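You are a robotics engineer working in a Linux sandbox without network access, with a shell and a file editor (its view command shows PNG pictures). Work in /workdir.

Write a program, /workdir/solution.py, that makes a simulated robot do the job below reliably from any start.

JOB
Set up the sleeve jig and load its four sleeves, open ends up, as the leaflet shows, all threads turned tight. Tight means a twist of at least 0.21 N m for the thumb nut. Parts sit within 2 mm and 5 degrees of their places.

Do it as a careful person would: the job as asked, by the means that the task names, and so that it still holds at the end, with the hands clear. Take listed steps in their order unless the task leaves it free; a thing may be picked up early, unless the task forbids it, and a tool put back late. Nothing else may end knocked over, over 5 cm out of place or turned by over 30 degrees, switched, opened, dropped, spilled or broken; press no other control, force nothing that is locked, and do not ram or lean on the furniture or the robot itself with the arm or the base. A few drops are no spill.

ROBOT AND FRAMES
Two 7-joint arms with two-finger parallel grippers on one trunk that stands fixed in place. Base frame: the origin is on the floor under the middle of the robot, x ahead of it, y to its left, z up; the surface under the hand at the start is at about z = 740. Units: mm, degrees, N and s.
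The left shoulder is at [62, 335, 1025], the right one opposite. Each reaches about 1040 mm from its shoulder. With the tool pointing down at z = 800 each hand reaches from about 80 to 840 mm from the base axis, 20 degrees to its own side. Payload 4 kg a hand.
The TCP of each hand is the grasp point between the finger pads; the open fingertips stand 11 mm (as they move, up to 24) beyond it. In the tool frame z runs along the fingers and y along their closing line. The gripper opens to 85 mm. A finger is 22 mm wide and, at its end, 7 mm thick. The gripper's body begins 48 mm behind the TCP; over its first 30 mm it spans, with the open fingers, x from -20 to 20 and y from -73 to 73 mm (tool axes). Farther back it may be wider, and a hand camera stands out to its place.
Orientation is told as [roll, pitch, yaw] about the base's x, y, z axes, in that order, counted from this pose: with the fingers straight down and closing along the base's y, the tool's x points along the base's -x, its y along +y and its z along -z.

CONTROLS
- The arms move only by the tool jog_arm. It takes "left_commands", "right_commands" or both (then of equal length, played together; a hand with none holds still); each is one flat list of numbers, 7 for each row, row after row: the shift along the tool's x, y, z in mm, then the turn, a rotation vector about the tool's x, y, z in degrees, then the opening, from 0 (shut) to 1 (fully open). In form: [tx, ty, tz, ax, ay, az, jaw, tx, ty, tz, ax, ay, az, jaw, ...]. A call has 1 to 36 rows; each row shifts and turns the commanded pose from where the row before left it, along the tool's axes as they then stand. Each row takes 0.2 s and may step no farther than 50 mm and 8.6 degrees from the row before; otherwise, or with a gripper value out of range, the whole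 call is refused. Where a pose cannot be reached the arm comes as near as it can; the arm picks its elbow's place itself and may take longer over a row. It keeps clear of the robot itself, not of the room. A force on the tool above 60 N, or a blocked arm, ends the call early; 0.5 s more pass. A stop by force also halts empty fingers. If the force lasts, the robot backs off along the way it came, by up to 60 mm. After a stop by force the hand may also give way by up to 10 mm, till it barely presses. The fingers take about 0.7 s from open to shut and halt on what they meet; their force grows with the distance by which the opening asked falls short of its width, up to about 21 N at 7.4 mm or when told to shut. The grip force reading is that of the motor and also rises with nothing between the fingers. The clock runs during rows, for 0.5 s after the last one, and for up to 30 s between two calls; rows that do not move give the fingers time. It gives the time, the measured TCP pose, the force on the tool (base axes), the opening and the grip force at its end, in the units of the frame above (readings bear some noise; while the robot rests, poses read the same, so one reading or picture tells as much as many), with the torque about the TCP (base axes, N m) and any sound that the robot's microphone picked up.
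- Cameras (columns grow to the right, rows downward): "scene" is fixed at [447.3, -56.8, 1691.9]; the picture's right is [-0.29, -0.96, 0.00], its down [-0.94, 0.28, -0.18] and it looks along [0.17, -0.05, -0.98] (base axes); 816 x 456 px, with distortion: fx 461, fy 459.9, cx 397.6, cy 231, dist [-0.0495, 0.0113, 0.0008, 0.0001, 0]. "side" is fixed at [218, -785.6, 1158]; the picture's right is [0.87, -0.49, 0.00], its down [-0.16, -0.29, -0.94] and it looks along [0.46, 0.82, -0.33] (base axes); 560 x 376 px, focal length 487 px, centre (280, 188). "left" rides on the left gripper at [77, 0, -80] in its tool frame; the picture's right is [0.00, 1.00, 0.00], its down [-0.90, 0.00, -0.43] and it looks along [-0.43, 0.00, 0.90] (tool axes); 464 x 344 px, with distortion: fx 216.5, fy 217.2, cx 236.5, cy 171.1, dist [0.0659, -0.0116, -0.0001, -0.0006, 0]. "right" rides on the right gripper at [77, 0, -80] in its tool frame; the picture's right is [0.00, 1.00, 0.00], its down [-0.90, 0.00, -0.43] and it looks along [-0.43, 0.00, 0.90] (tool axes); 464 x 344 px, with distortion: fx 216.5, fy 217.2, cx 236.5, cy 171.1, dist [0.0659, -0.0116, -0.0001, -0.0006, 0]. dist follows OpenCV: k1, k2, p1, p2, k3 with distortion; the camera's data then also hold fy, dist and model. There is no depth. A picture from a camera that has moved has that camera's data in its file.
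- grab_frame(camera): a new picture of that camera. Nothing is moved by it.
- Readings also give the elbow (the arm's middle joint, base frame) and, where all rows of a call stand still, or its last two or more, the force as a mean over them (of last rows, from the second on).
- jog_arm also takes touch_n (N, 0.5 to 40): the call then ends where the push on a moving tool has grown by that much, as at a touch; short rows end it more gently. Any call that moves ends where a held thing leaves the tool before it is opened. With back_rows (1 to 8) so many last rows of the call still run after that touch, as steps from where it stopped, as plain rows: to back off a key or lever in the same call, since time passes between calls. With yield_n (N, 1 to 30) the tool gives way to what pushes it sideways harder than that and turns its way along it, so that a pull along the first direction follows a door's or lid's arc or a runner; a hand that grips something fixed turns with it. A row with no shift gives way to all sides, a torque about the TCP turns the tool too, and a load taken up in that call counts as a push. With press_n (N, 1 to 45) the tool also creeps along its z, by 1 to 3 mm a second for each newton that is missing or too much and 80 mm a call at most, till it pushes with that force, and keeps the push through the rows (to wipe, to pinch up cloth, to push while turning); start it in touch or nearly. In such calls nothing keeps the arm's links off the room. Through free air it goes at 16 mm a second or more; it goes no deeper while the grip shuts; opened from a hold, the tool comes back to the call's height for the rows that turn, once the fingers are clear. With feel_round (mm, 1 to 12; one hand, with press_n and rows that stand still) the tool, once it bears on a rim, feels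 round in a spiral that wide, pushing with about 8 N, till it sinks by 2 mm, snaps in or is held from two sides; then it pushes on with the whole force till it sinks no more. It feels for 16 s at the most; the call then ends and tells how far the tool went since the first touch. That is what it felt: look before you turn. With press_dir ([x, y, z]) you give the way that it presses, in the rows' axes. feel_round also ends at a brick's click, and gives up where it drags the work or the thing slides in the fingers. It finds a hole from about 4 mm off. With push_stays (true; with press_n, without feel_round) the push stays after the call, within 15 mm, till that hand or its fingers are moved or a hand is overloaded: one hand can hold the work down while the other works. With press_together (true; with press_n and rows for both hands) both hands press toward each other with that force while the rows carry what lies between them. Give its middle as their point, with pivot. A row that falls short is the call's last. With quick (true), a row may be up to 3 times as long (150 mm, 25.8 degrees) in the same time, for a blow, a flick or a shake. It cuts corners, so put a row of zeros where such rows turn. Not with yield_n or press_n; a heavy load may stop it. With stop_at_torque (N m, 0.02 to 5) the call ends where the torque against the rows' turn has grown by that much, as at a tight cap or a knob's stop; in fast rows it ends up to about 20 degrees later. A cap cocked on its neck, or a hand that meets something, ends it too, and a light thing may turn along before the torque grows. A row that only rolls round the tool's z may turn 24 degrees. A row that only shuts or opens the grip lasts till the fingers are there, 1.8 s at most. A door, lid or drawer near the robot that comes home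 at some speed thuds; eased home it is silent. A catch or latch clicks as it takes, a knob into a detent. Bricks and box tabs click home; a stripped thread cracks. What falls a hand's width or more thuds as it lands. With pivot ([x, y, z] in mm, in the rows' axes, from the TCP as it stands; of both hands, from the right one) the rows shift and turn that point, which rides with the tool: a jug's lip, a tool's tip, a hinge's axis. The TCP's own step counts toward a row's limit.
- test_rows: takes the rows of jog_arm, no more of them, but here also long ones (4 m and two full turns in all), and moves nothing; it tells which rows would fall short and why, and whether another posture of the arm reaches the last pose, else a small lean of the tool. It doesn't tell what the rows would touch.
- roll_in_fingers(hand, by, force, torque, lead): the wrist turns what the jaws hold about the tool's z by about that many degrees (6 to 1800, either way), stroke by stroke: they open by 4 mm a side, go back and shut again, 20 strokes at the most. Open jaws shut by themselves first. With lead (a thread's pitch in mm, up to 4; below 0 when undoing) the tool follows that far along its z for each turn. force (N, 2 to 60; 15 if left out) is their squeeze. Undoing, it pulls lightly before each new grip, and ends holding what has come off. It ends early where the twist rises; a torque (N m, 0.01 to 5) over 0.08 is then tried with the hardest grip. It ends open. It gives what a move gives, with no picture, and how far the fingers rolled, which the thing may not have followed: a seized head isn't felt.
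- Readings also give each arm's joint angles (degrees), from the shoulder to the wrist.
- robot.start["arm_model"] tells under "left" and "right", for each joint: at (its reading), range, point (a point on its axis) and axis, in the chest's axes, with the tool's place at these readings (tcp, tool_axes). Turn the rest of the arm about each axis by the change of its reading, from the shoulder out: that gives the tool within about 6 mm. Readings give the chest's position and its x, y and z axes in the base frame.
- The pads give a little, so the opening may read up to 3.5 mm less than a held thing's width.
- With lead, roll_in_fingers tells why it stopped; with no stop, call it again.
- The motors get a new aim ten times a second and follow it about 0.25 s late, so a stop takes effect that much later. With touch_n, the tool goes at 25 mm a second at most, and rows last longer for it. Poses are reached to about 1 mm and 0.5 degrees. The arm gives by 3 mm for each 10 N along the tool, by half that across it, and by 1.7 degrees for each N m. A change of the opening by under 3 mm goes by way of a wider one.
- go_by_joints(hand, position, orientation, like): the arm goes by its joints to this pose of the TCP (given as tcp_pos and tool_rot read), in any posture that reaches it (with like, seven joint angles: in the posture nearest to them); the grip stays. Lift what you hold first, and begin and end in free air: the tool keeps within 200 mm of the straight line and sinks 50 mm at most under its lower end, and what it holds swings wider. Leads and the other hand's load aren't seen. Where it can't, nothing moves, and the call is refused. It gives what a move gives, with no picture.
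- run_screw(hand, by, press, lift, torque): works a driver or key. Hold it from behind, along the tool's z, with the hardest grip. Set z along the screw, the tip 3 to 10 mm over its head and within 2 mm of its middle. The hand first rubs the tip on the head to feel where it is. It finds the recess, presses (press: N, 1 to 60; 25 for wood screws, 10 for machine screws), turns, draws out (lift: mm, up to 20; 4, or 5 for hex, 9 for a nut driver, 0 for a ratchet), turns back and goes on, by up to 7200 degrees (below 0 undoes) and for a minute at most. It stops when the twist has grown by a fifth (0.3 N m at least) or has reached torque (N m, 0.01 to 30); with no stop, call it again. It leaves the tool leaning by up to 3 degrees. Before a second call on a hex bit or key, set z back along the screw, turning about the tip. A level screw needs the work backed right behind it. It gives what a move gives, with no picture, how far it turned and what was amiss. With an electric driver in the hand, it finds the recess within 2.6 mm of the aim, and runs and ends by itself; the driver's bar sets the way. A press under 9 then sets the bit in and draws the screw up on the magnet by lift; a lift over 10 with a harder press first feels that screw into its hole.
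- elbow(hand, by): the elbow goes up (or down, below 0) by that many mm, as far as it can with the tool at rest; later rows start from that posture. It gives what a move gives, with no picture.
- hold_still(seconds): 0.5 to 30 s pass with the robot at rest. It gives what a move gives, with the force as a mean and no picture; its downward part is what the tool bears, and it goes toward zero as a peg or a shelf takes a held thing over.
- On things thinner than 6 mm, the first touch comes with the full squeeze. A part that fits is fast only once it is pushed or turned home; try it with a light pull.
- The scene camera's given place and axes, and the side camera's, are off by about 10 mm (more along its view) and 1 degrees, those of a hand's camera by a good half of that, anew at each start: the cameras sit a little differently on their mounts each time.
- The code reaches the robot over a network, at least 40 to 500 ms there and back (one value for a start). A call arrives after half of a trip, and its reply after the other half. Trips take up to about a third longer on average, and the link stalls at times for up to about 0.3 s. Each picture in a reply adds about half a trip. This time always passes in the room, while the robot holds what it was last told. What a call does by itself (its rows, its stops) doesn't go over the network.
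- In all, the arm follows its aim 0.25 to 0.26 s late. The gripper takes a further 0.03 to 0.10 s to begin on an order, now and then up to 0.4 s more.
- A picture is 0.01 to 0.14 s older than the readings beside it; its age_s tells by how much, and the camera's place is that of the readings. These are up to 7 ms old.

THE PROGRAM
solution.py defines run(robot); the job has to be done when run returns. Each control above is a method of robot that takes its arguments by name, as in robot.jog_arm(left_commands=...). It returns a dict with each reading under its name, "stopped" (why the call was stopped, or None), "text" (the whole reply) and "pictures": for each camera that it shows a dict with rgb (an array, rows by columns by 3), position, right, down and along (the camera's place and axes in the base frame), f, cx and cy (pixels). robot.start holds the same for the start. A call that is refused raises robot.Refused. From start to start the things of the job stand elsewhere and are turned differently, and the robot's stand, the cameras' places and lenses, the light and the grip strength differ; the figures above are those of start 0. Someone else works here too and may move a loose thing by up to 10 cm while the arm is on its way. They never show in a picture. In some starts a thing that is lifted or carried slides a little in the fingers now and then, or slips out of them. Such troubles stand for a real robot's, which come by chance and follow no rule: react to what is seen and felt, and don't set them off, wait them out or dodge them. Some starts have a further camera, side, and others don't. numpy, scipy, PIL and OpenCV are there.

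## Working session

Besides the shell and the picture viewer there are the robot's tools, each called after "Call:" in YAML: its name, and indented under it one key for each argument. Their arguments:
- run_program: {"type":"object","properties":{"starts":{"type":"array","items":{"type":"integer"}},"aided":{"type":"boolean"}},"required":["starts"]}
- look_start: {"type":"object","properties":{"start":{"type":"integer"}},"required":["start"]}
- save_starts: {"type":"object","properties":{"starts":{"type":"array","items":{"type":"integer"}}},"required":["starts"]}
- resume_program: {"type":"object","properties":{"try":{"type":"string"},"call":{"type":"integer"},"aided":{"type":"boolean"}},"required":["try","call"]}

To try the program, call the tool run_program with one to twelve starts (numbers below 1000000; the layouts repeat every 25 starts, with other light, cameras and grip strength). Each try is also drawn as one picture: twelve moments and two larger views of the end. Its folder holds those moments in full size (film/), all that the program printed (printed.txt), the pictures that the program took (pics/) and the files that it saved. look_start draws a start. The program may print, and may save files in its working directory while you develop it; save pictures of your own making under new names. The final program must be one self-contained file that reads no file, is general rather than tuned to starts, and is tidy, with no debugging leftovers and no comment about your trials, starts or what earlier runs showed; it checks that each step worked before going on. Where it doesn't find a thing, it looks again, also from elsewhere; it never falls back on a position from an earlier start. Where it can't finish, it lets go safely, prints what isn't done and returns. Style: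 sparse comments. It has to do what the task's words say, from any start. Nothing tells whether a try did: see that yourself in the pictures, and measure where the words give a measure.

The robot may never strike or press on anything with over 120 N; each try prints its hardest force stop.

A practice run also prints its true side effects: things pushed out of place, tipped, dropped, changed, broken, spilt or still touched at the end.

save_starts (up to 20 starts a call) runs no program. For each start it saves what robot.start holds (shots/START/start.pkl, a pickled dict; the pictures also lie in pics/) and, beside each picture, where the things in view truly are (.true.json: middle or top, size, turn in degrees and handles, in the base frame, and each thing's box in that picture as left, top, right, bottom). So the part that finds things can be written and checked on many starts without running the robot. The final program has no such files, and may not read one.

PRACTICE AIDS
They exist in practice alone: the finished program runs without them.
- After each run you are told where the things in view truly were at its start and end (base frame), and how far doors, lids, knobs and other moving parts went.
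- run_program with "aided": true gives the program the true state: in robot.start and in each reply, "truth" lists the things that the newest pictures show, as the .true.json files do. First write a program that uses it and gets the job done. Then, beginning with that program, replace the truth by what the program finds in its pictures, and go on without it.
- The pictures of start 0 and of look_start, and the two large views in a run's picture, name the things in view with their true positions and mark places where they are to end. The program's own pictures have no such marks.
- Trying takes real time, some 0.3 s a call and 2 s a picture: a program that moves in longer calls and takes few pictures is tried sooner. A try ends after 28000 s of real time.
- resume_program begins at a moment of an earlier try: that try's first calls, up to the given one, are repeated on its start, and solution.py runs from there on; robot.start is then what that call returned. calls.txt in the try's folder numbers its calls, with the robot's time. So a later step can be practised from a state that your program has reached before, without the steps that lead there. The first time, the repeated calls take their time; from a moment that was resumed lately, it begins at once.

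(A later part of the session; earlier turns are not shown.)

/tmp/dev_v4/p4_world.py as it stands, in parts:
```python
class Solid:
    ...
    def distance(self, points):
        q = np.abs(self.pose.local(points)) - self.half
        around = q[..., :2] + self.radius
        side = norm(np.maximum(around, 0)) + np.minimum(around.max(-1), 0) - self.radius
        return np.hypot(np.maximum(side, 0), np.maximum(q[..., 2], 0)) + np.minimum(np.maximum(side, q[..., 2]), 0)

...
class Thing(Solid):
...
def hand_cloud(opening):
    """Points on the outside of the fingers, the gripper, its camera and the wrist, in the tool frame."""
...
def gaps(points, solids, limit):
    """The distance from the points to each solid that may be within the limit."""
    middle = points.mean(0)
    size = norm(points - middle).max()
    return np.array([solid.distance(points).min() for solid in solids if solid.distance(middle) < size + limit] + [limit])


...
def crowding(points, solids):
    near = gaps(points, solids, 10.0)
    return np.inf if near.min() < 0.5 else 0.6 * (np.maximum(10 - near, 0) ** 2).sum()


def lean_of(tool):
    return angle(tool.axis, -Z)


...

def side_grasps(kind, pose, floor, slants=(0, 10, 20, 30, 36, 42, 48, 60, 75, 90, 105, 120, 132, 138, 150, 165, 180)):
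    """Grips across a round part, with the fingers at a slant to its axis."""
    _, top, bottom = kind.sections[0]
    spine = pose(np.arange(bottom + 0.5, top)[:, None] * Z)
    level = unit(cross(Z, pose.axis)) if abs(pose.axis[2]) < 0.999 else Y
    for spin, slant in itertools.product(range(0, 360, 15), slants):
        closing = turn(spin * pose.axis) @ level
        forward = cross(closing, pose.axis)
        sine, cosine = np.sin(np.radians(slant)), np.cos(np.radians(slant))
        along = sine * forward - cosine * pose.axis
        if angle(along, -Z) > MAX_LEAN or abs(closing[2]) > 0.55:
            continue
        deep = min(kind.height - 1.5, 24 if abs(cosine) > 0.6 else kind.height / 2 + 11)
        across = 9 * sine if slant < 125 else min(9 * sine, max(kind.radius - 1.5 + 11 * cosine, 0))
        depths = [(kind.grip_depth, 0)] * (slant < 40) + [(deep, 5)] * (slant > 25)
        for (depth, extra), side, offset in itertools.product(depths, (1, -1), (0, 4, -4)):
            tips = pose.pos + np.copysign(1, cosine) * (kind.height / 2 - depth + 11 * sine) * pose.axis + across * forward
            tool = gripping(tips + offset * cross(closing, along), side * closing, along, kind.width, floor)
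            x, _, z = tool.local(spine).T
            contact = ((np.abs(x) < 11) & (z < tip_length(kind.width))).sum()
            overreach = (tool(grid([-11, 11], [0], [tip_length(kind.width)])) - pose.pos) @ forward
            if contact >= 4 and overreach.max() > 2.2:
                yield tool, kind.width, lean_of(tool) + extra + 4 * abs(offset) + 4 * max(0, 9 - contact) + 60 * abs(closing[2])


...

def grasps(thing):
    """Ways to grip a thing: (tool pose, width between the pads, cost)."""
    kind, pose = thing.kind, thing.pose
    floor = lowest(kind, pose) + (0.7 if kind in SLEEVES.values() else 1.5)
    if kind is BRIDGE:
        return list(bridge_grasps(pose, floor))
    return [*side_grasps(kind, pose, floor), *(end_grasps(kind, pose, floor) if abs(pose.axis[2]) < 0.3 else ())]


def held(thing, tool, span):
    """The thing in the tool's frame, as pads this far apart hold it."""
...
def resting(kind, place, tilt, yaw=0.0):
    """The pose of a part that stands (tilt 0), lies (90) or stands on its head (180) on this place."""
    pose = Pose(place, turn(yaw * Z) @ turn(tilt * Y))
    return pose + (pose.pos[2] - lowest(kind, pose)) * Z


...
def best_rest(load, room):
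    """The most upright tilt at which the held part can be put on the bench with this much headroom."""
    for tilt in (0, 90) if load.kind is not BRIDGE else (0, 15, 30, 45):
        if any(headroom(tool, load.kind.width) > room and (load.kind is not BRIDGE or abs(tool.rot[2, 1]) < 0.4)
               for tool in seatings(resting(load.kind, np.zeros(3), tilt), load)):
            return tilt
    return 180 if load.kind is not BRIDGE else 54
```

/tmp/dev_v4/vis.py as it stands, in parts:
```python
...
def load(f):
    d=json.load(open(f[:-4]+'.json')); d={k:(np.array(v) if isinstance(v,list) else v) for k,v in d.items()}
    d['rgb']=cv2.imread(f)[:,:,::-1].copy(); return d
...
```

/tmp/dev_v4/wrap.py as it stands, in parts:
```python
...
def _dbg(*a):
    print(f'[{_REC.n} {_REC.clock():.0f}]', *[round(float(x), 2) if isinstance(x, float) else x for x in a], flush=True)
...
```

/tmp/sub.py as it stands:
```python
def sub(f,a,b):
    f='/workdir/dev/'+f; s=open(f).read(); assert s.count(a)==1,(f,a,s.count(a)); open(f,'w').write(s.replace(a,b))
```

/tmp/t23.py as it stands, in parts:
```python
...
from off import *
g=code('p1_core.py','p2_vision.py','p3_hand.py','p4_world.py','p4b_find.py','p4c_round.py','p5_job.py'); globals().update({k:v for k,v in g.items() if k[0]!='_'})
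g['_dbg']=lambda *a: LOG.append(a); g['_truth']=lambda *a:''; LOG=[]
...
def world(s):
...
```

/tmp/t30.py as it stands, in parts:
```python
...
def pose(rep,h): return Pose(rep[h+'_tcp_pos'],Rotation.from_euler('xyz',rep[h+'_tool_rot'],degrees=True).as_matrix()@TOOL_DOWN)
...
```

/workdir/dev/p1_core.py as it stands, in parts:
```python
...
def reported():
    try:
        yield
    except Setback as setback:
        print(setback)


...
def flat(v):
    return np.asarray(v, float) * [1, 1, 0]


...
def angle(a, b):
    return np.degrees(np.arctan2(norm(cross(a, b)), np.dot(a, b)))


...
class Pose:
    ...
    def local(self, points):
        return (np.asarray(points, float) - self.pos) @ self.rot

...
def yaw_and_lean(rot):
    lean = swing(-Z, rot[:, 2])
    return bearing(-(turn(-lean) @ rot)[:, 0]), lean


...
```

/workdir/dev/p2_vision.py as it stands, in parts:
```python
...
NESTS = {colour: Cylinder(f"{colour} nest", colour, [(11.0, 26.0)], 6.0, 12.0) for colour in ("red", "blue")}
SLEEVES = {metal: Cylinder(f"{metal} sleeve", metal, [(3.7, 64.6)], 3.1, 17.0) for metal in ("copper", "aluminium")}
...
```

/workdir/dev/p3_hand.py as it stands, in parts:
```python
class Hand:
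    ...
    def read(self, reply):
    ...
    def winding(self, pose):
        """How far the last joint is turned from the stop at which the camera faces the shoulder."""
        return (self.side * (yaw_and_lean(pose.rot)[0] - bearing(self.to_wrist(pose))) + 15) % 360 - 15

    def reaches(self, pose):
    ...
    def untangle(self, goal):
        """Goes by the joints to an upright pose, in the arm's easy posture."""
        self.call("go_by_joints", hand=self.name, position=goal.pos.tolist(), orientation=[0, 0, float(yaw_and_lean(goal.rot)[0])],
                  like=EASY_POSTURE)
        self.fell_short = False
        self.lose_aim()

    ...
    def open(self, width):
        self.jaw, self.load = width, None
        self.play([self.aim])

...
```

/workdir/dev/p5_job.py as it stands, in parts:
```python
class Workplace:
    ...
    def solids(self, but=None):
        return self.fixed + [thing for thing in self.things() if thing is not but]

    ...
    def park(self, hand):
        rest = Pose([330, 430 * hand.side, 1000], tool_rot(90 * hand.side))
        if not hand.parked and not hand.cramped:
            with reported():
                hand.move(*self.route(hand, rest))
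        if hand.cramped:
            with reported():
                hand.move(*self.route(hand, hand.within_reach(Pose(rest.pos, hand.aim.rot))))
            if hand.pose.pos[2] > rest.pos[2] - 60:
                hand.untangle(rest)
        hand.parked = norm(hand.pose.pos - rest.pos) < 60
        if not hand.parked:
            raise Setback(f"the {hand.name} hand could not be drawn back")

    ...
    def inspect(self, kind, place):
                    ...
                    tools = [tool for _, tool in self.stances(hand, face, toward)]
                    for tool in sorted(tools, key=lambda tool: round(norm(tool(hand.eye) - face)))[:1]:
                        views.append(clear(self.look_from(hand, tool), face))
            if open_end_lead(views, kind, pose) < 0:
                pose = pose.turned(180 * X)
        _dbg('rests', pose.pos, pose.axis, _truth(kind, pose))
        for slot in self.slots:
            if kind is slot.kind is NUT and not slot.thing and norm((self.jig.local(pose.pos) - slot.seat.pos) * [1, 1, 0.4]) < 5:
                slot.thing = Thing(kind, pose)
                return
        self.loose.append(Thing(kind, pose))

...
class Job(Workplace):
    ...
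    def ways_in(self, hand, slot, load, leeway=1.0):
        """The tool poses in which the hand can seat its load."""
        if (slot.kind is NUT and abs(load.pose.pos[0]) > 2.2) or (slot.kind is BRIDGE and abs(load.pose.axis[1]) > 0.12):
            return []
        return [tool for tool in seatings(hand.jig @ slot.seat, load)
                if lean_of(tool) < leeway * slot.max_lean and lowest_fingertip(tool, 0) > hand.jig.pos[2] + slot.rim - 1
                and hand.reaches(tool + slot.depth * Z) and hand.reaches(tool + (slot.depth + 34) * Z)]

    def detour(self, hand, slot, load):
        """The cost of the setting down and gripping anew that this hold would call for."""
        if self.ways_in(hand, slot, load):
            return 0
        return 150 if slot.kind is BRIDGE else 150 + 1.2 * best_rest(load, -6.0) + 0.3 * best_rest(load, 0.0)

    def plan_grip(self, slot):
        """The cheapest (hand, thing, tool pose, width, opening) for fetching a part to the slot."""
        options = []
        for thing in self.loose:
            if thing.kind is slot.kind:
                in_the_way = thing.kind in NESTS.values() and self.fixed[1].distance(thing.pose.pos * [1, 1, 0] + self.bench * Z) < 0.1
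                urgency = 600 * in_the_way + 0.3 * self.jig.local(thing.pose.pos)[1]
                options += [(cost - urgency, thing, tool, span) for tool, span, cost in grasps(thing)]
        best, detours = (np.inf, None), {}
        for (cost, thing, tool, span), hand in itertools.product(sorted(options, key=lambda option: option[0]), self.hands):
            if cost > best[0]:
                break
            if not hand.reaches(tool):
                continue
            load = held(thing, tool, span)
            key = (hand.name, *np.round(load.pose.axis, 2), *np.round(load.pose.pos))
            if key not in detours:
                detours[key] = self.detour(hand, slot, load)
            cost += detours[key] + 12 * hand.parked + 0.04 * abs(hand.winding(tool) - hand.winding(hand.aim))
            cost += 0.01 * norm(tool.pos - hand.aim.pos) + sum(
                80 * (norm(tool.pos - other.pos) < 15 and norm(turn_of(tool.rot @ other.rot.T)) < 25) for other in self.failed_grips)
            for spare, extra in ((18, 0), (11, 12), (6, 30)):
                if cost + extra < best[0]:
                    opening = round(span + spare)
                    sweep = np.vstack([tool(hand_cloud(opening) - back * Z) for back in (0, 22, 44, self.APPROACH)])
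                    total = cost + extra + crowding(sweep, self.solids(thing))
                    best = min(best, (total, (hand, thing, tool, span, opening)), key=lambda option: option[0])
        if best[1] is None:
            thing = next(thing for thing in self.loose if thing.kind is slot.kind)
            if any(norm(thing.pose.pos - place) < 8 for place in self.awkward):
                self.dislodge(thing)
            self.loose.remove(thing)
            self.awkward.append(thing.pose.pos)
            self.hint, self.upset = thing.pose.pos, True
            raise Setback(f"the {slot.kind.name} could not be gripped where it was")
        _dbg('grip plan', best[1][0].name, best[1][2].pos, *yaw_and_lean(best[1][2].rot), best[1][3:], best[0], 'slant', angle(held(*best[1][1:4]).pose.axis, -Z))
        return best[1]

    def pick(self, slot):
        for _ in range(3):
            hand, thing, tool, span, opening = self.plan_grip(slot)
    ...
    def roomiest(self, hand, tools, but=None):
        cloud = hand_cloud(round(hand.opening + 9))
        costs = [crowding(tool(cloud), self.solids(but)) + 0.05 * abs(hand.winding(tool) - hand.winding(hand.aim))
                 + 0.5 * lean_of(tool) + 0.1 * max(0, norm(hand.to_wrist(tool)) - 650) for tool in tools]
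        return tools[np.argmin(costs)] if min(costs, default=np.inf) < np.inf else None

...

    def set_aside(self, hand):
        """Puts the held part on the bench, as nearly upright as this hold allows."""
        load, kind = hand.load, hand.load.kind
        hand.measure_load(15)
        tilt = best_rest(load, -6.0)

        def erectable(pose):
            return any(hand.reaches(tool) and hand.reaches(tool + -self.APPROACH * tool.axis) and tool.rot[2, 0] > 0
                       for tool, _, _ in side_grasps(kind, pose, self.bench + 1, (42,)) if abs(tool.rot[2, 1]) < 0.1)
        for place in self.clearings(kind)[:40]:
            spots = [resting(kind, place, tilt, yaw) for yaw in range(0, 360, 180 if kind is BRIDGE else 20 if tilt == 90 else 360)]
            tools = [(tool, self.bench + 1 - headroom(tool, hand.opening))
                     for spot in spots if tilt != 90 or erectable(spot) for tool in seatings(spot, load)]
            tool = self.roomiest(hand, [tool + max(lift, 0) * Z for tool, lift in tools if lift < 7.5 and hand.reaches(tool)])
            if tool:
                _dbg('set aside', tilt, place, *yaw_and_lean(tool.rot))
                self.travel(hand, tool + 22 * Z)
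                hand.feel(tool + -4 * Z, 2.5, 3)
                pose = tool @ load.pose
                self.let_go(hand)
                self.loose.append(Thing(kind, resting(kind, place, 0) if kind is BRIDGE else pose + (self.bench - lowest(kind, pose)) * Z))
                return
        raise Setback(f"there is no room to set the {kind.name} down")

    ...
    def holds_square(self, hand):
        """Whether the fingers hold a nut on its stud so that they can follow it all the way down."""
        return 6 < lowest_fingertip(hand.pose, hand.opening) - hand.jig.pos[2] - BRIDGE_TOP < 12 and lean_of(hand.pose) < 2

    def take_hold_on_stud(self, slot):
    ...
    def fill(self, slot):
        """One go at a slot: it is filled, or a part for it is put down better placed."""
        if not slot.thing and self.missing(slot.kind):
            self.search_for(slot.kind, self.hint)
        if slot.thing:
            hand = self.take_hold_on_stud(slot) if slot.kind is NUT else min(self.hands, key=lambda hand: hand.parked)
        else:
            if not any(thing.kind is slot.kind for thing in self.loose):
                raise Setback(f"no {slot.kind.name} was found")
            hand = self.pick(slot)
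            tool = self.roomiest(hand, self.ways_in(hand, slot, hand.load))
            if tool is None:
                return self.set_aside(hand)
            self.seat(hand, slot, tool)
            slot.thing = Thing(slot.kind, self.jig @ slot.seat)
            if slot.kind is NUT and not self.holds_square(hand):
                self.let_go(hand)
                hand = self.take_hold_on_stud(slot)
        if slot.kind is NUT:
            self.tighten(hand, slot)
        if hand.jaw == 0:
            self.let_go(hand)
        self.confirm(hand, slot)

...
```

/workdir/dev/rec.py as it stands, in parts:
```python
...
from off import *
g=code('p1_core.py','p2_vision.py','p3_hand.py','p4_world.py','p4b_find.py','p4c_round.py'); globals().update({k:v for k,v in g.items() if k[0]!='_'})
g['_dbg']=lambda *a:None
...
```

```bash
cd /workdir; python3 - <<'E'
exec(open('/tmp/sub.py').read())
sub('p5_job.py','lean_of(hand.pose) < 2\n','lean_of(hand.pose) < 2.5\n')
sub('p5_job.py','''            if hand.pose.pos[2] > rest.pos[2] - 60:
                hand.untangle(rest)
''','''            if hand.pose.pos[2] > rest.pos[2] - 60:
                with reported():
                    hand.untangle(rest)
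''')
E
cat > /tmp/t61.py <<'E'
"""offline regrasp convergence"""
src=open('/tmp/t23.py').read().split("if __name__")[0]; exec(src)
rng=np.random.default_rng(int(sys.argv[1]))
class C:
    def is_bare(s,p): return p[:,0].min()>200
for trial in range(int(sys.argv[2])):
    s=int(rng.integers(25)); job=world(s); job.chart=C()
    si=int(rng.choice([0,1,2,3,5,6,5,6,7,8,9,10])); slot=job.slots[si]; kind=slot.kind
    for sl in job.slots[:si]+[x for x in job.slots[si+1:] if x.kind is kind]:
        t=next(t for t in job.loose if t.kind is sl.kind); job.loose.remove(t); sl.thing=Thing(sl.kind,job.jig@sl.seat)
    job.loose=[t for t in job.loose if t.kind is not kind]
    tilt=90 if kind in SLEEVES.values() else int(rng.choice([90,180]))
    while True:
        p=job.jig([rng.uniform(-250,160),rng.uniform(-330,330),-45]); pose=resting(kind,p,tilt,rng.uniform(0,360))
        if gaps(pose(kind.surface),job.solids()[1:],5).min()>0.5: break
    job.loose.append(Thing(kind,pose)); out=[]; t0=time.time()
    def trav(hand,goal):
        hand.aim=hand.pose=goal
        for h in job.hands: h.parked=h is not hand
    job.travel=trav; job.let_go=lambda h:setattr(h,'load',None)
    for h in job.hands: h.measure_load=lambda r:None; h.feel=lambda *a:None
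    ok=False
    try:
        for k in range(5):
            hand,thing,tool,span,op=job.plan_grip(slot)
            hand.load=held(thing,tool,span); trav(hand,tool); hand.opening=span; job.loose.remove(thing)
            out.append(f"{hand.name[0]} slant {angle(hand.load.pose.axis,-Z):.0f}")
            if job.roomiest(hand,job.ways_in(hand,slot,hand.load)): ok=True; break
            job.set_aside(hand); out.append(f"-> {LOG[-1][1]};")
    except Setback as e: out.append(str(e))
    print('ok ' if ok else 'BAD',s,kind.name,tilt,job.jig.local(p)[:2].round(),' '.join(out),round(time.time()-t0),flush=True)
E
(timeout 560 python3 /tmp/t61.py 1 60 > /tmp/a1.txt 2>&1 & timeout 560 python3 /tmp/t61.py 2 60 > /tmp/a2.txt 2>&1; wait); cat /tmp/a1.txt /tmp/a2.txt | wc -l;  cat /tmp/a1.txt /tmp/a2.txt | grep -v '^ok'; cat /tmp/a1.txt /tmp/a2.txt | grep '^ok' | sed -E 's/^ok  [0-9]+ (red |blue |copper |aluminium )?//; s/\[.*\]//; s/ [0-9]+$//; s/[lr] slant//g' | sort | uniq -c
```

```text
120
BAD 11 thumb nut 180 [-191.  296.] l slant 132 -> 90; l slant 90 -> 90; l slant 90 -> 90; l slant 90 -> 90; l slant 90 -> 90; 16
BAD 21 copper sleeve 90 [ 145. -231.] r slant 90 -> 90; r slant 90 -> 90; r slant 90 -> 90; r slant 90 -> 90; r slant 90 -> 90; 15
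BAD 12 aluminium sleeve 90 [ -68. -192.] r slant 105 -> 90; r slant 90 -> 90; r slant 90 -> 90; r slant 90 -> 90; r slant 90 -> 90; 23
BAD 24 thumb nut 180 [-159.   41.] l slant 138 -> 90; l slant 90 -> 90; l slant 90 -> 90; l slant 90 -> 90; l slant 90 -> 90; 25
BAD 15 thumb nut 180 [-185.  298.] l slant 138 -> 90; l slant 90 -> 90; l slant 90 -> 90; l slant 90 -> 90; l slant 90 -> 90; 26
BAD 20 aluminium sleeve 90 [ -92. -317.] r slant 90 -> 90; r slant 90 -> 90; r slant 90 -> 90; r slant 90 -> 90; r slant 90 -> 90; 19
BAD 12 copper sleeve 90 [ -91. -106.] r slant 90 -> 90; r slant 90 -> 90; r slant 90 -> 90; r slant 90 -> 90; r slant 90 -> 90; 18
BAD 11 thumb nut 180 [-204.  -22.] l slant 138 -> 90; l slant 90 -> 90; l slant 90 -> 90; l slant 90 -> 90; l slant 90 -> 90; 21
BAD 2 aluminium sleeve 90 [   3. -309.] r slant 90 -> 90; r slant 90 -> 90; r slant 90 -> 90; r slant 90 -> 90; r slant 90 -> 90; 12
BAD 1 copper sleeve 90 [ -36. -187.] r slant 90 -> 90; r slant 90 -> 90; r slant 90 -> 90; r slant 90 -> 90; r slant 90 -> 90; 14
BAD 24 thumb nut 180 [-247. -232.] l slant 138 -> 90; l slant 90 -> 90; l slant 90 -> 90; l slant 90 -> 90; l slant 90 -> 90; 20
      3 nest 180   132 -> 90;  36
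      1 nest 180   132 -> 90;  36 -> 0;  0
      1 nest 180   132 -> 90;  42 -> 0;  0
      2 nest 180   132 -> 90;  48 -> 0;  0
      8 nest 180   138 -> 90;  36
      3 nest 180   138 -> 90;  36 -> 0;  0
      1 nest 180   138 -> 90;  36 -> 0;  10
      2 nest 180   180 -> 180;  138 -> 90;  36
      1 nest 180   180 -> 180;  138 -> 90;  36 -> 0;  10
      1 nest 90   105 -> 90;  36 -> 0;  10
      5 nest 90   36
      3 nest 90   36 -> 0;  0
      1 nest 90   42 -> 0;  10
      4 nest 90   48 -> 0;  0
      6 nest 90   90 -> 90;  36
      1 nest 90   90 -> 90;  36 -> 0;  10
      1 nest 90   90 -> 90;  42 -> 0;  0
      1 nest 90   90 -> 90;  48 -> 0;  0
      1 sleeve 90   36
     22 sleeve 90   48
     13 sleeve 90   90 -> 90;  48
      2 thumb nut 180   132 -> 90;  48 -> 0;  0
      3 thumb nut 180   138 -> 90;  36 -> 0;  0
      1 thumb nut 180   138 -> 90;  42 -> 0;  0
      6 thumb nut 180   138 -> 90;  48 -> 0;  0
      1 thumb nut 90   120 -> 90;  48 -> 0;  0
      4 thumb nut 90   42 -> 0;  0
      9 thumb nut 90   48 -> 0;  0
      2 thumb nut 90   90 -> 90;  48 -> 0;  0
```

```bash
cd /workdir; cat > /tmp/t62.py <<'E'
src=open('/tmp/t61.py').read()
src=src.replace("    print('ok ' if ok","""    if not ok:
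        th=job.loose[-1]; print('at',job.jig.local(th.pose.pos),th.pose.axis)
        for tool,span,cost in grasps(th):
            ld=held(th,tool,span); sl=angle(ld.pose.axis,-Z)
            for h in job.hands:
                if sl<55 and cost<62 and h.reaches(tool):
                    sweep = np.vstack([tool(hand_cloud(round(span+18)) - back * Z) for back in (0, 22, 44, 65)])
                    print('   ',h.name,round(sl),round(cost),'camera up' if tool.rot[2,0]>0 else 'camera down',job.detour(h,slot,ld),round(crowding(sweep,job.solids(th)),1),round(h.winding(tool)))
    if not ok: print('ok ' if ok""")
exec(src)
E
timeout 400 python3 /tmp/t62.py 1 30
```

```text
at [-164.   28.  -31.] [0.94 0.34 0.  ]
    left 36 54 camera up 150.0 inf 40
    left 36 54 camera down 150.0 inf 220
    left 36 59 camera up 150.0 inf 40
    left 36 59 camera down 150.0 inf 220
    left 42 53 camera up 150.0 inf 41
    left 42 53 camera down 150.0 inf 221
    left 48 47 camera up 285.0 46.1 43
    left 48 47 camera down 150.0 inf 223
BAD 11 thumb nut 180 [-191.  296.] l slant 132 -> 90; l slant 90 -> 90; l slant 90 -> 90; l slant 90 -> 90; l slant 90 -> 90; 16
at [-52.  252.  -41.3] [ 0.17 -0.98  0.  ]
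    right 48 59 camera up 0 inf 100
    right 48 59 camera down 0 inf 280
    left 48 59 camera down 0 inf 145
BAD 21 copper sleeve 90 [ 145. -231.] r slant 90 -> 90; r slant 90 -> 90; r slant 90 -> 90; r slant 90 -> 90; r slant 90 -> 90; 12
```

```bash
cd /workdir; python3 - <<'E'
exec(open('/tmp/sub.py').read())
sub('p5_job.py','150 + 1.2 * best_rest(load, -6.0)','150 + 2.4 * best_rest(load, -6.0)')
sub('p5_job.py','''    def plan_grip(self, slot):
        """The cheapest (hand, thing, tool pose, width, opening) for fetching a part to the slot."""
        options = []
        for thing in self.loose:
            if thing.kind is slot.kind:
                in_the_way = thing.kind in NESTS.values() and self.fixed[1].distance(thing.pose.pos * [1, 1, 0] + self.bench * Z) < 0.1
                urgency = 600 * in_the_way + 0.3 * self.jig.local(thing.pose.pos)[1]
                options += [(cost - urgency, thing, tool, span) for tool, span, cost in grasps(thing)]
        best, detours = (np.inf, None), {}
''','''    def cheapest_grip(self, slot, options, limit=np.inf):
        """Of the (cost, thing, tool pose, width) options, the best within the limit: (hand, thing, tool pose, width, opening)."""
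        best, detours = (limit, None), {}
''')
sub('p5_job.py','''                    best = min(best, (total, (hand, thing, tool, span, opening)), key=lambda option: option[0])
        if best[1] is None:
''','''                    best = min(best, (total, (hand, thing, tool, span, opening)), key=lambda option: option[0])
        _dbg('cost', best[0]) if limit == np.inf else None
        return best[1]

    def plan_grip(self, slot):
        options = []
        for thing in self.loose:
            if thing.kind is slot.kind:
                in_the_way = thing.kind in NESTS.values() and self.fixed[1].distance(flat(thing.pose.pos) + self.bench * Z) < 0.1
                urgency = 600 * in_the_way + 0.3 * self.jig.local(thing.pose.pos)[1]
                options += [(cost - urgency, thing, tool, span) for tool, span, cost in grasps(thing)]
        grip = self.cheapest_grip(slot, options)
        if grip is None:
''')
sub('p5_job.py','''        _dbg('grip plan', best[1][0].name, best[1][2].pos, *yaw_and_lean(best[1][2].rot), best[1][3:], best[0], 'slant', angle(held(*best[1][1:4]).pose.axis, -Z))
        return best[1]
''','''        _dbg('grip plan', grip[0].name, grip[2].pos, *yaw_and_lean(grip[2].rot), grip[3:], 'slant', angle(held(*grip[1:4]).pose.axis, -Z))
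        return grip
''')
sub('p5_job.py','''    def set_aside(self, hand):
''','''    def set_aside(self, hand, slot):
''')
sub('p5_job.py','''            return any(hand.reaches(tool) and hand.reaches(tool + -self.APPROACH * tool.axis) and tool.rot[2, 0] > 0
                       for tool, _, _ in side_grasps(kind, pose, self.bench + 1, (42,)) if abs(tool.rot[2, 1]) < 0.1)
''','''            thing = Thing(kind, pose)
            return self.cheapest_grip(slot, [(cost, thing, tool, span) for tool, span, cost in grasps(thing, (36, 42, 48))], 330)
''')
sub('p5_job.py','return self.set_aside(hand)','return self.set_aside(hand, slot)')
sub('p5_job.py','                    self.set_aside(hand)','                    self.set_aside(hand, slot)')
sub('p4_world.py','''def side_grasps(kind, pose, floor, slants=(0, 10, 20, 30, 36, 42, 48, 60, 75, 90, 105, 120, 132, 138, 150, 165, 180)):''','''def side_grasps(kind, pose, floor, slants):''')
sub('p4_world.py','''def grasps(thing):''','''def grasps(thing, slants=(0, 10, 20, 30, 36, 42, 48, 60, 75, 90, 105, 120, 132, 138, 150, 165, 180)):''')
sub('p4_world.py','side_grasps(kind, pose, floor),','side_grasps(kind, pose, floor, slants),')
E
sed -i 's/job.set_aside(hand)/job.set_aside(hand,slot)/' /tmp/t61.py; sed -i 's/c=LOG\[-1\]\[-3\]/c=LOG[-2][1]/' /tmp/t23.py
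(timeout 570 python3 /tmp/t61.py 1 60 > /tmp/a1.txt 2>&1 & timeout 570 python3 /tmp/t61.py 2 60 > /tmp/a2.txt 2>&1; wait); cat /tmp/a1.txt /tmp/a2.txt | wc -l;  cat /tmp/a1.txt /tmp/a2.txt | grep -v '^ok'; cat /tmp/a1.txt /tmp/a2.txt | grep '^ok' | sed -E 's/^ok  [0-9]+ (red |blue |copper |aluminium )?//; s/\[.*\]//; s/ [0-9]+$//; s/[lr] slant//g' | sort | uniq -c; cat /tmp/a1.txt /tmp/a2.txt | awk '{print $NF}' | sort -n | tail -5
```

```text
59
      1 nest 180   132 -> 90;  36
      1 nest 180   132 -> 90;  36 -> 0;  0
      1 nest 180   132 -> 90;  48 -> 0;  0
      1 nest 180   138 -> 90;  36 -> 0;  0
      1 nest 180   138 -> 90;  42 -> 0;  0
      1 nest 180   138 -> 90;  48 -> 0;  0
      1 nest 180   138 -> 90;  48 -> 0;  10
      1 nest 180   180 -> 180;  138 -> 90;  48 -> 0;  10
      3 nest 90   36
      2 nest 90   36 -> 0;  0
      2 nest 90   48 -> 0;  0
      3 nest 90   90 -> 90;  36
      2 nest 90   90 -> 90;  48 -> 0;  0
      1 nest 90   90 -> 90;  48 -> 0;  10
      1 sleeve 90   36
     11 sleeve 90   48
      8 sleeve 90   90 -> 90;  48
      2 thumb nut 180   132 -> 90;  48 -> 0;  0
      8 thumb nut 180   138 -> 90;  48 -> 0;  0
      3 thumb nut 90   42 -> 0;  0
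      5 thumb nut 90   48 -> 0;  0
43
43
43
51
51
```

```bash
cd /workdir; grep -n -A200 -m1 -- '----- alum' runs/014_start27/printed.txt | cut -c1-210 | head -90
```

```text
76:[180 653] ----- aluminium sleeve 74 mm left of the middle
77-[180 653] grip plan right [ 587.  -424.1  818. ] 75.0 [-0.  0.  0.] (7.4, 25) 62.82 slant 0.0
78-[182 656] examined aluminium sleeve [ 586.9 -423.7  778.9] [-0.  0.  1.] 0.58 1.0 truth-est [ 0.1 -1.3 -0.9] tilt 0 yaw 90.0
79-[192 672] kept 0.59 slid 0.65 [-0.5  0.3  1.1] [ 0.4 -0.5  0. ] 1.45
80-[192 672] held aluminium sleeve [0.  0.1 0. ] [-0.3 -0.7 -0. ] truth-est [-0.  -0.4 -0.5] tilt 0 yaw 120.0 jig [-0.1  0.5  0. ] -0.01 0.88
81-[195 679] gap 0.86 [-0.4  0.   0. ]
82-[198 683] seated? aluminium sleeve 74 mm left of the middle [ 0.4 -0.  -0.9] 0.58 0.98 open 1.35 truth-est [ 0.8 -0.6  0.7] tilt 0 yaw 120.0
83-[198 683] ----- copper sleeve 30 mm left of the middle
84-[198 683] grip plan right [ 543.  -424.2  818. ] 75.0 [-0.  0.  0.] (7.4, 25) 64.46 slant 0.0
85-[200 687] examined copper sleeve [ 543.1 -424.1  778.9] [0. 0. 1.] 0.47 0.65 truth-est [-0.1 -0.9 -0.9] tilt 0 yaw 90.0
86-[208 701] kept 0.57 slid 0.65 [2.4 0.4 1.7] [-0.  7.  0.] 8.89
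87-[208 701] held copper sleeve [-0.1  0.2 -0.1] [-0.1 -0.7 -0. ] truth-est [ 0.3 -0.3 -0.3] tilt 0 yaw 120.0 jig [-0.1  0.6  0. ] -0.02 0.8
88-[210 706] gap 0.8 [0.1 0.1 0.6]
89-[213 709] seated? copper sleeve 30 mm left of the middle [0.2 0.6 3.4] 0.27 0.78 open 0.53 truth-est [ 0.9 -0.2 -3.6] tilt 0 yaw 120.0
90-[219 724] seated? copper sleeve 30 mm left of the middle [1.2 0.5 0.6] 0.38 1.0 open 1.63 truth-est [-0.1 -0.1 -0.8] tilt 0 yaw 120.0
91-[219 724] ----- aluminium sleeve 30 mm right of the middle
92-[219 724] grip plan right [ 543.1 -464.2  818. ] -30.0 [-0.  0.  0.] (7.4, 25) 76.51 slant 0.0
93-[221 728] examined aluminium sleeve [ 543.  -464.   778.9] [-0.  0.  1.] 0.59 1.0 truth-est [-0.  -1.  -0.9] tilt 0 yaw 90.0
94-[229 741] kept 0.2 slid 0.31 [11.2 -0.  -1.9] [-0.  27.1  0. ] 31.56
95-[229 741] held aluminium sleeve [11.2 -0.  -1.9] [-0.1 27.1  0. ] truth-est [11.7  0.4 -2.8] tilt 0 yaw 120.0 jig [0.1 0.3 0. ] 0.02 0.8
96-[234 750] gap 10.15 [-0.7  0.  -0.1]
97-[235 753] gap -0.55 [ 5.8 -0.1  4.3]
98-[238 756] seated? aluminium sleeve 30 mm right of the middle [-0.   0.2 14.7] 0.13 0.35 open 0.64 truth-est [  1.2 103.2 -14.9] tilt 0 yaw 120.0
99-[244 768] seated? aluminium sleeve 30 mm right of the middle [0.  0.4 9.1] 0.09 0.94 open 1.07 truth-est [  1.1 103.   -9.2] tilt 0 yaw 120.0
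100-aluminium sleeve 30 mm right of the middle: the aluminium sleeve is not seated
101-[244 768] ----- aluminium sleeve 30 mm right of the middle
102-[246 773] hole aluminium sleeve 0.14 0.0
103-[246 773] hole aluminium sleeve 0.19 0.0
104-[246 773] hole copper sleeve 0.48 0.69
105-[246 773] hole aluminium sleeve 0.19 0.0
106-[254 791] inspected aluminium sleeve [ 170.5 -476.5  743.3] [ 174.6 -431.9  744.1] [ 0.  1. -0.] 0.08 truth-est [381.4 285.9  68.9] tilt 0 yaw 120.0
107-aluminium sleeve 30 mm right of the middle: the right hand was stopped: out of reach
108-[257 804] ----- aluminium sleeve 30 mm right of the middle
109-[259 812] hole aluminium sleeve 0.17 0.0
110-[259 812] hole aluminium sleeve 0.2 0.0
111-[259 812] hole copper sleeve 0.52 0.66
112-[259 812] hole aluminium sleeve 0.16 0.0
113-[267 830] inspected aluminium sleeve [ 520.1 -220.8  755.6] [ 501.4 -264.   756.1] [-0.  1.  0.] 0.13 truth-est [ 54.6 118.   56.9] tilt 0 yaw 120.0
114-[275 856] inspected aluminium sleeve [ 172.  -492.9  743.4] [ 133.1 -483.9  772.7] [-0. -0.  1.] 0.08 truth-est [422.9 337.9  40.3] tilt 0 yaw 120.0
115-[281 884] inspected aluminium sleeve [ 565.  -444.2  791.4] [ 567.2 -494.2  744.1] [ 1. -0. -0.] 0.1 truth-est [ 70.8 274.2   5.9] tilt 78 yaw -80.0
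116-[289 914] inspected aluminium sleeve [ 638.7 -223.2  743.9] [ 637.8 -219.4  751.1] [-0.9 -0.2  0.2] 0.34 truth-est [ 0.2 -0.6 -1.1] tilt 78 yaw -80.0
117-[289 914] ends [0.0, 0.0]
118-[289 914] ends [0.0, 0.0]
119-[289 914] ends [0.0, 0.0]
120-[289 914] rests [ 637.8 -219.4  751.1] [-0.9 -0.2  0.2] truth-est [ 0.2 -0.6 -1.1] tilt 78 yaw -80.0
121-[289 914] grip plan right [ 643.8 -213.9  769.5] -164.19 [-17.7   8.6   0. ] (7.4, 13) 426.33 slant 90.0
122-[291 928] examined aluminium sleeve [ 637.9 -219.4  751.1] [-0.9 -0.2  0.2] 0.3 1.0 truth-est [ 0.1 -0.6 -1.1] tilt 78 yaw -80.0
123-aluminium sleeve 30 mm right of the middle: the aluminium sleeve is not as it was seen
124-[293 931] ----- aluminium sleeve 30 mm right of the middle
125-[295 935] hole aluminium sleeve 0.13 0.0
126-[295 935] hole aluminium sleeve 0.13 0.0
127-[295 935] hole copper sleeve 0.46 0.69
128-[295 935] hole aluminium sleeve 0.13 0.0
129-[305 959] inspected aluminium sleeve [ 565.  -444.2  791.4] [ 567.  -494.1  744.1] [ 1. -0. -0.] 0.1 truth-est [ 71.  274.1   5.9] tilt 78 yaw -80.0
130-[313 987] inspected aluminium sleeve [ 638.8 -223.6  743.4] [ 638.  -219.6  751.4] [ 0.9  0.2 -0.2] 0.32 truth-est [-0.  -0.4 -1.4] tilt 78 yaw -80.0
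131-[313 987] ends [0.0, 0.0]
132-[313 987] ends [0.0, 0.0]
133-[313 987] ends [0.0, 0.0]
134-[313 987] rests [ 638.  -219.6  751.4] [ 0.9  0.2 -0.2] truth-est [-0.  -0.4 -1.4] tilt 78 yaw -80.0
135-[313 987] grip plan right [ 645.7 -221.6  770.2] -167.72 [11.8 15.3 -0. ] (7.4, 25) 399.33 slant 90.0
136-[315 996] examined aluminium sleeve [ 637.8 -219.5  751.3] [ 0.9  0.3 -0.2] 0.43 1.0 truth-est [ 0.2 -0.5 -1.3] tilt 78 yaw -80.0
137-[322 1005] kept 0.28 slid 0.32 [-1.   0.1 -0.6] [ 0.  -9.8 -0.4] 10.73
138-[322 1005] set aside 90 [502.8  32.6 740.4] 140.1 [ 0.3  0.4 -0. ]
139-[326 1019] ----- copper sleeve 74 mm right of the middle
140-[326 1019] grip plan right [ 587.1 -464.1  818. ] 90.0 [-0.  0.  0.] (7.4, 25) 78.55 slant 0.0
141-[328 1025] examined copper sleeve [ 586.8 -464.4  778.9] [-0. -0.  1.] 0.59 0.62 truth-est [ 0.2 -0.6 -0.9] tilt 0 yaw 90.0
142-[336 1038] kept 0.52 slid 0.57 [2.5 0.2 0.9] [-0.4  6.9  0. ] 8.9
143-[336 1038] held copper sleeve [-0.4  0.1 -0.2] [ 0.2 -0.5  0. ] truth-est [ 0.4 -0.  -0.7] tilt 1 yaw 105.0 jig [0.2 0.  0. ] 0.01 0.72
144-[338 1044] gap 0.93 [ 0.  -0.7  0.8]
145-[341 1047] seated? copper sleeve 74 mm right of the middle [-0.1 -0.1 -1. ] 0.54 0.79 open 1.07 truth-est [ 0.3 -0.5  0.8] tilt 0 yaw 105.0
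146-[341 1047] ----- aluminium sleeve 30 mm right of the middle
147-[341 1047] grip plan right [502.8  32.6 764.9] 140.0 [ 0.  0. -0.] (7.4, 25) 262.56 slant 90.0
148-[343 1054] examined aluminium sleeve [502.9  33.8 744.1] [ 0.8 -0.6 -0. ] 0.27 1.0 truth-est [ 0.1 -1.8 -0.1] tilt 90 yaw -130.0
149-aluminium sleeve 30 mm right of the middle: the aluminium sleeve is not as it was seen
150-[345 1057] ----- aluminium sleeve 30 mm right of the middle
151-[347 1062] hole aluminium sleeve 0.17 0.0
152-[347 1062] hole aluminium sleeve 0.21 0.0
153-[347 1062] hole aluminium sleeve 0.18 0.0
154-[347 1062] hole aluminium sleeve 0.14 0.0
155-[355 1082] inspected aluminium sleeve [500.1  34.6 742.8] [502.2  33.2 744.1] [-0.8  0.6  0. ] 0.21 truth-est [ 0.8 -1.2 -0.1] tilt 90 yaw -130.0
156-[355 1082] ends [0.0, 0.0]
157-[357 1092] ends [np.float64(1.2052346524417743), 0.0]
158-[359 1100] ends [np.float64(1.2052346524417743), np.float64(-0.852666940519014)]
159-[359 1100] rests [502.2  33.2 744.1] [-0.8  0.6  0. ] truth-est [ 0.8 -1.2 -0.1] tilt 90 yaw -130.0
160-[359 1100] grip plan right [477.5  54.2 766.1] 139.49 [-27.3 -31.9   0. ] (7.4, 25) 31.88 slant 48.0
161-[361 1104] examined aluminium sleeve [501.4  32.7 744.1] [-0.8  0.7 -0. ] 0.16 0.99 truth-est [ 1.6 -0.7 -0.1] tilt 90 yaw -130.0
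162-aluminium sleeve 30 mm right of the middle: the aluminium sleeve is not as it was seen
163-[363 1108] ----- aluminium sleeve 30 mm right of the middle
164-[365 1114] hole aluminium sleeve 0.19 0.0
165-[365 1114] hole aluminium sleeve 0.21 0.0
```

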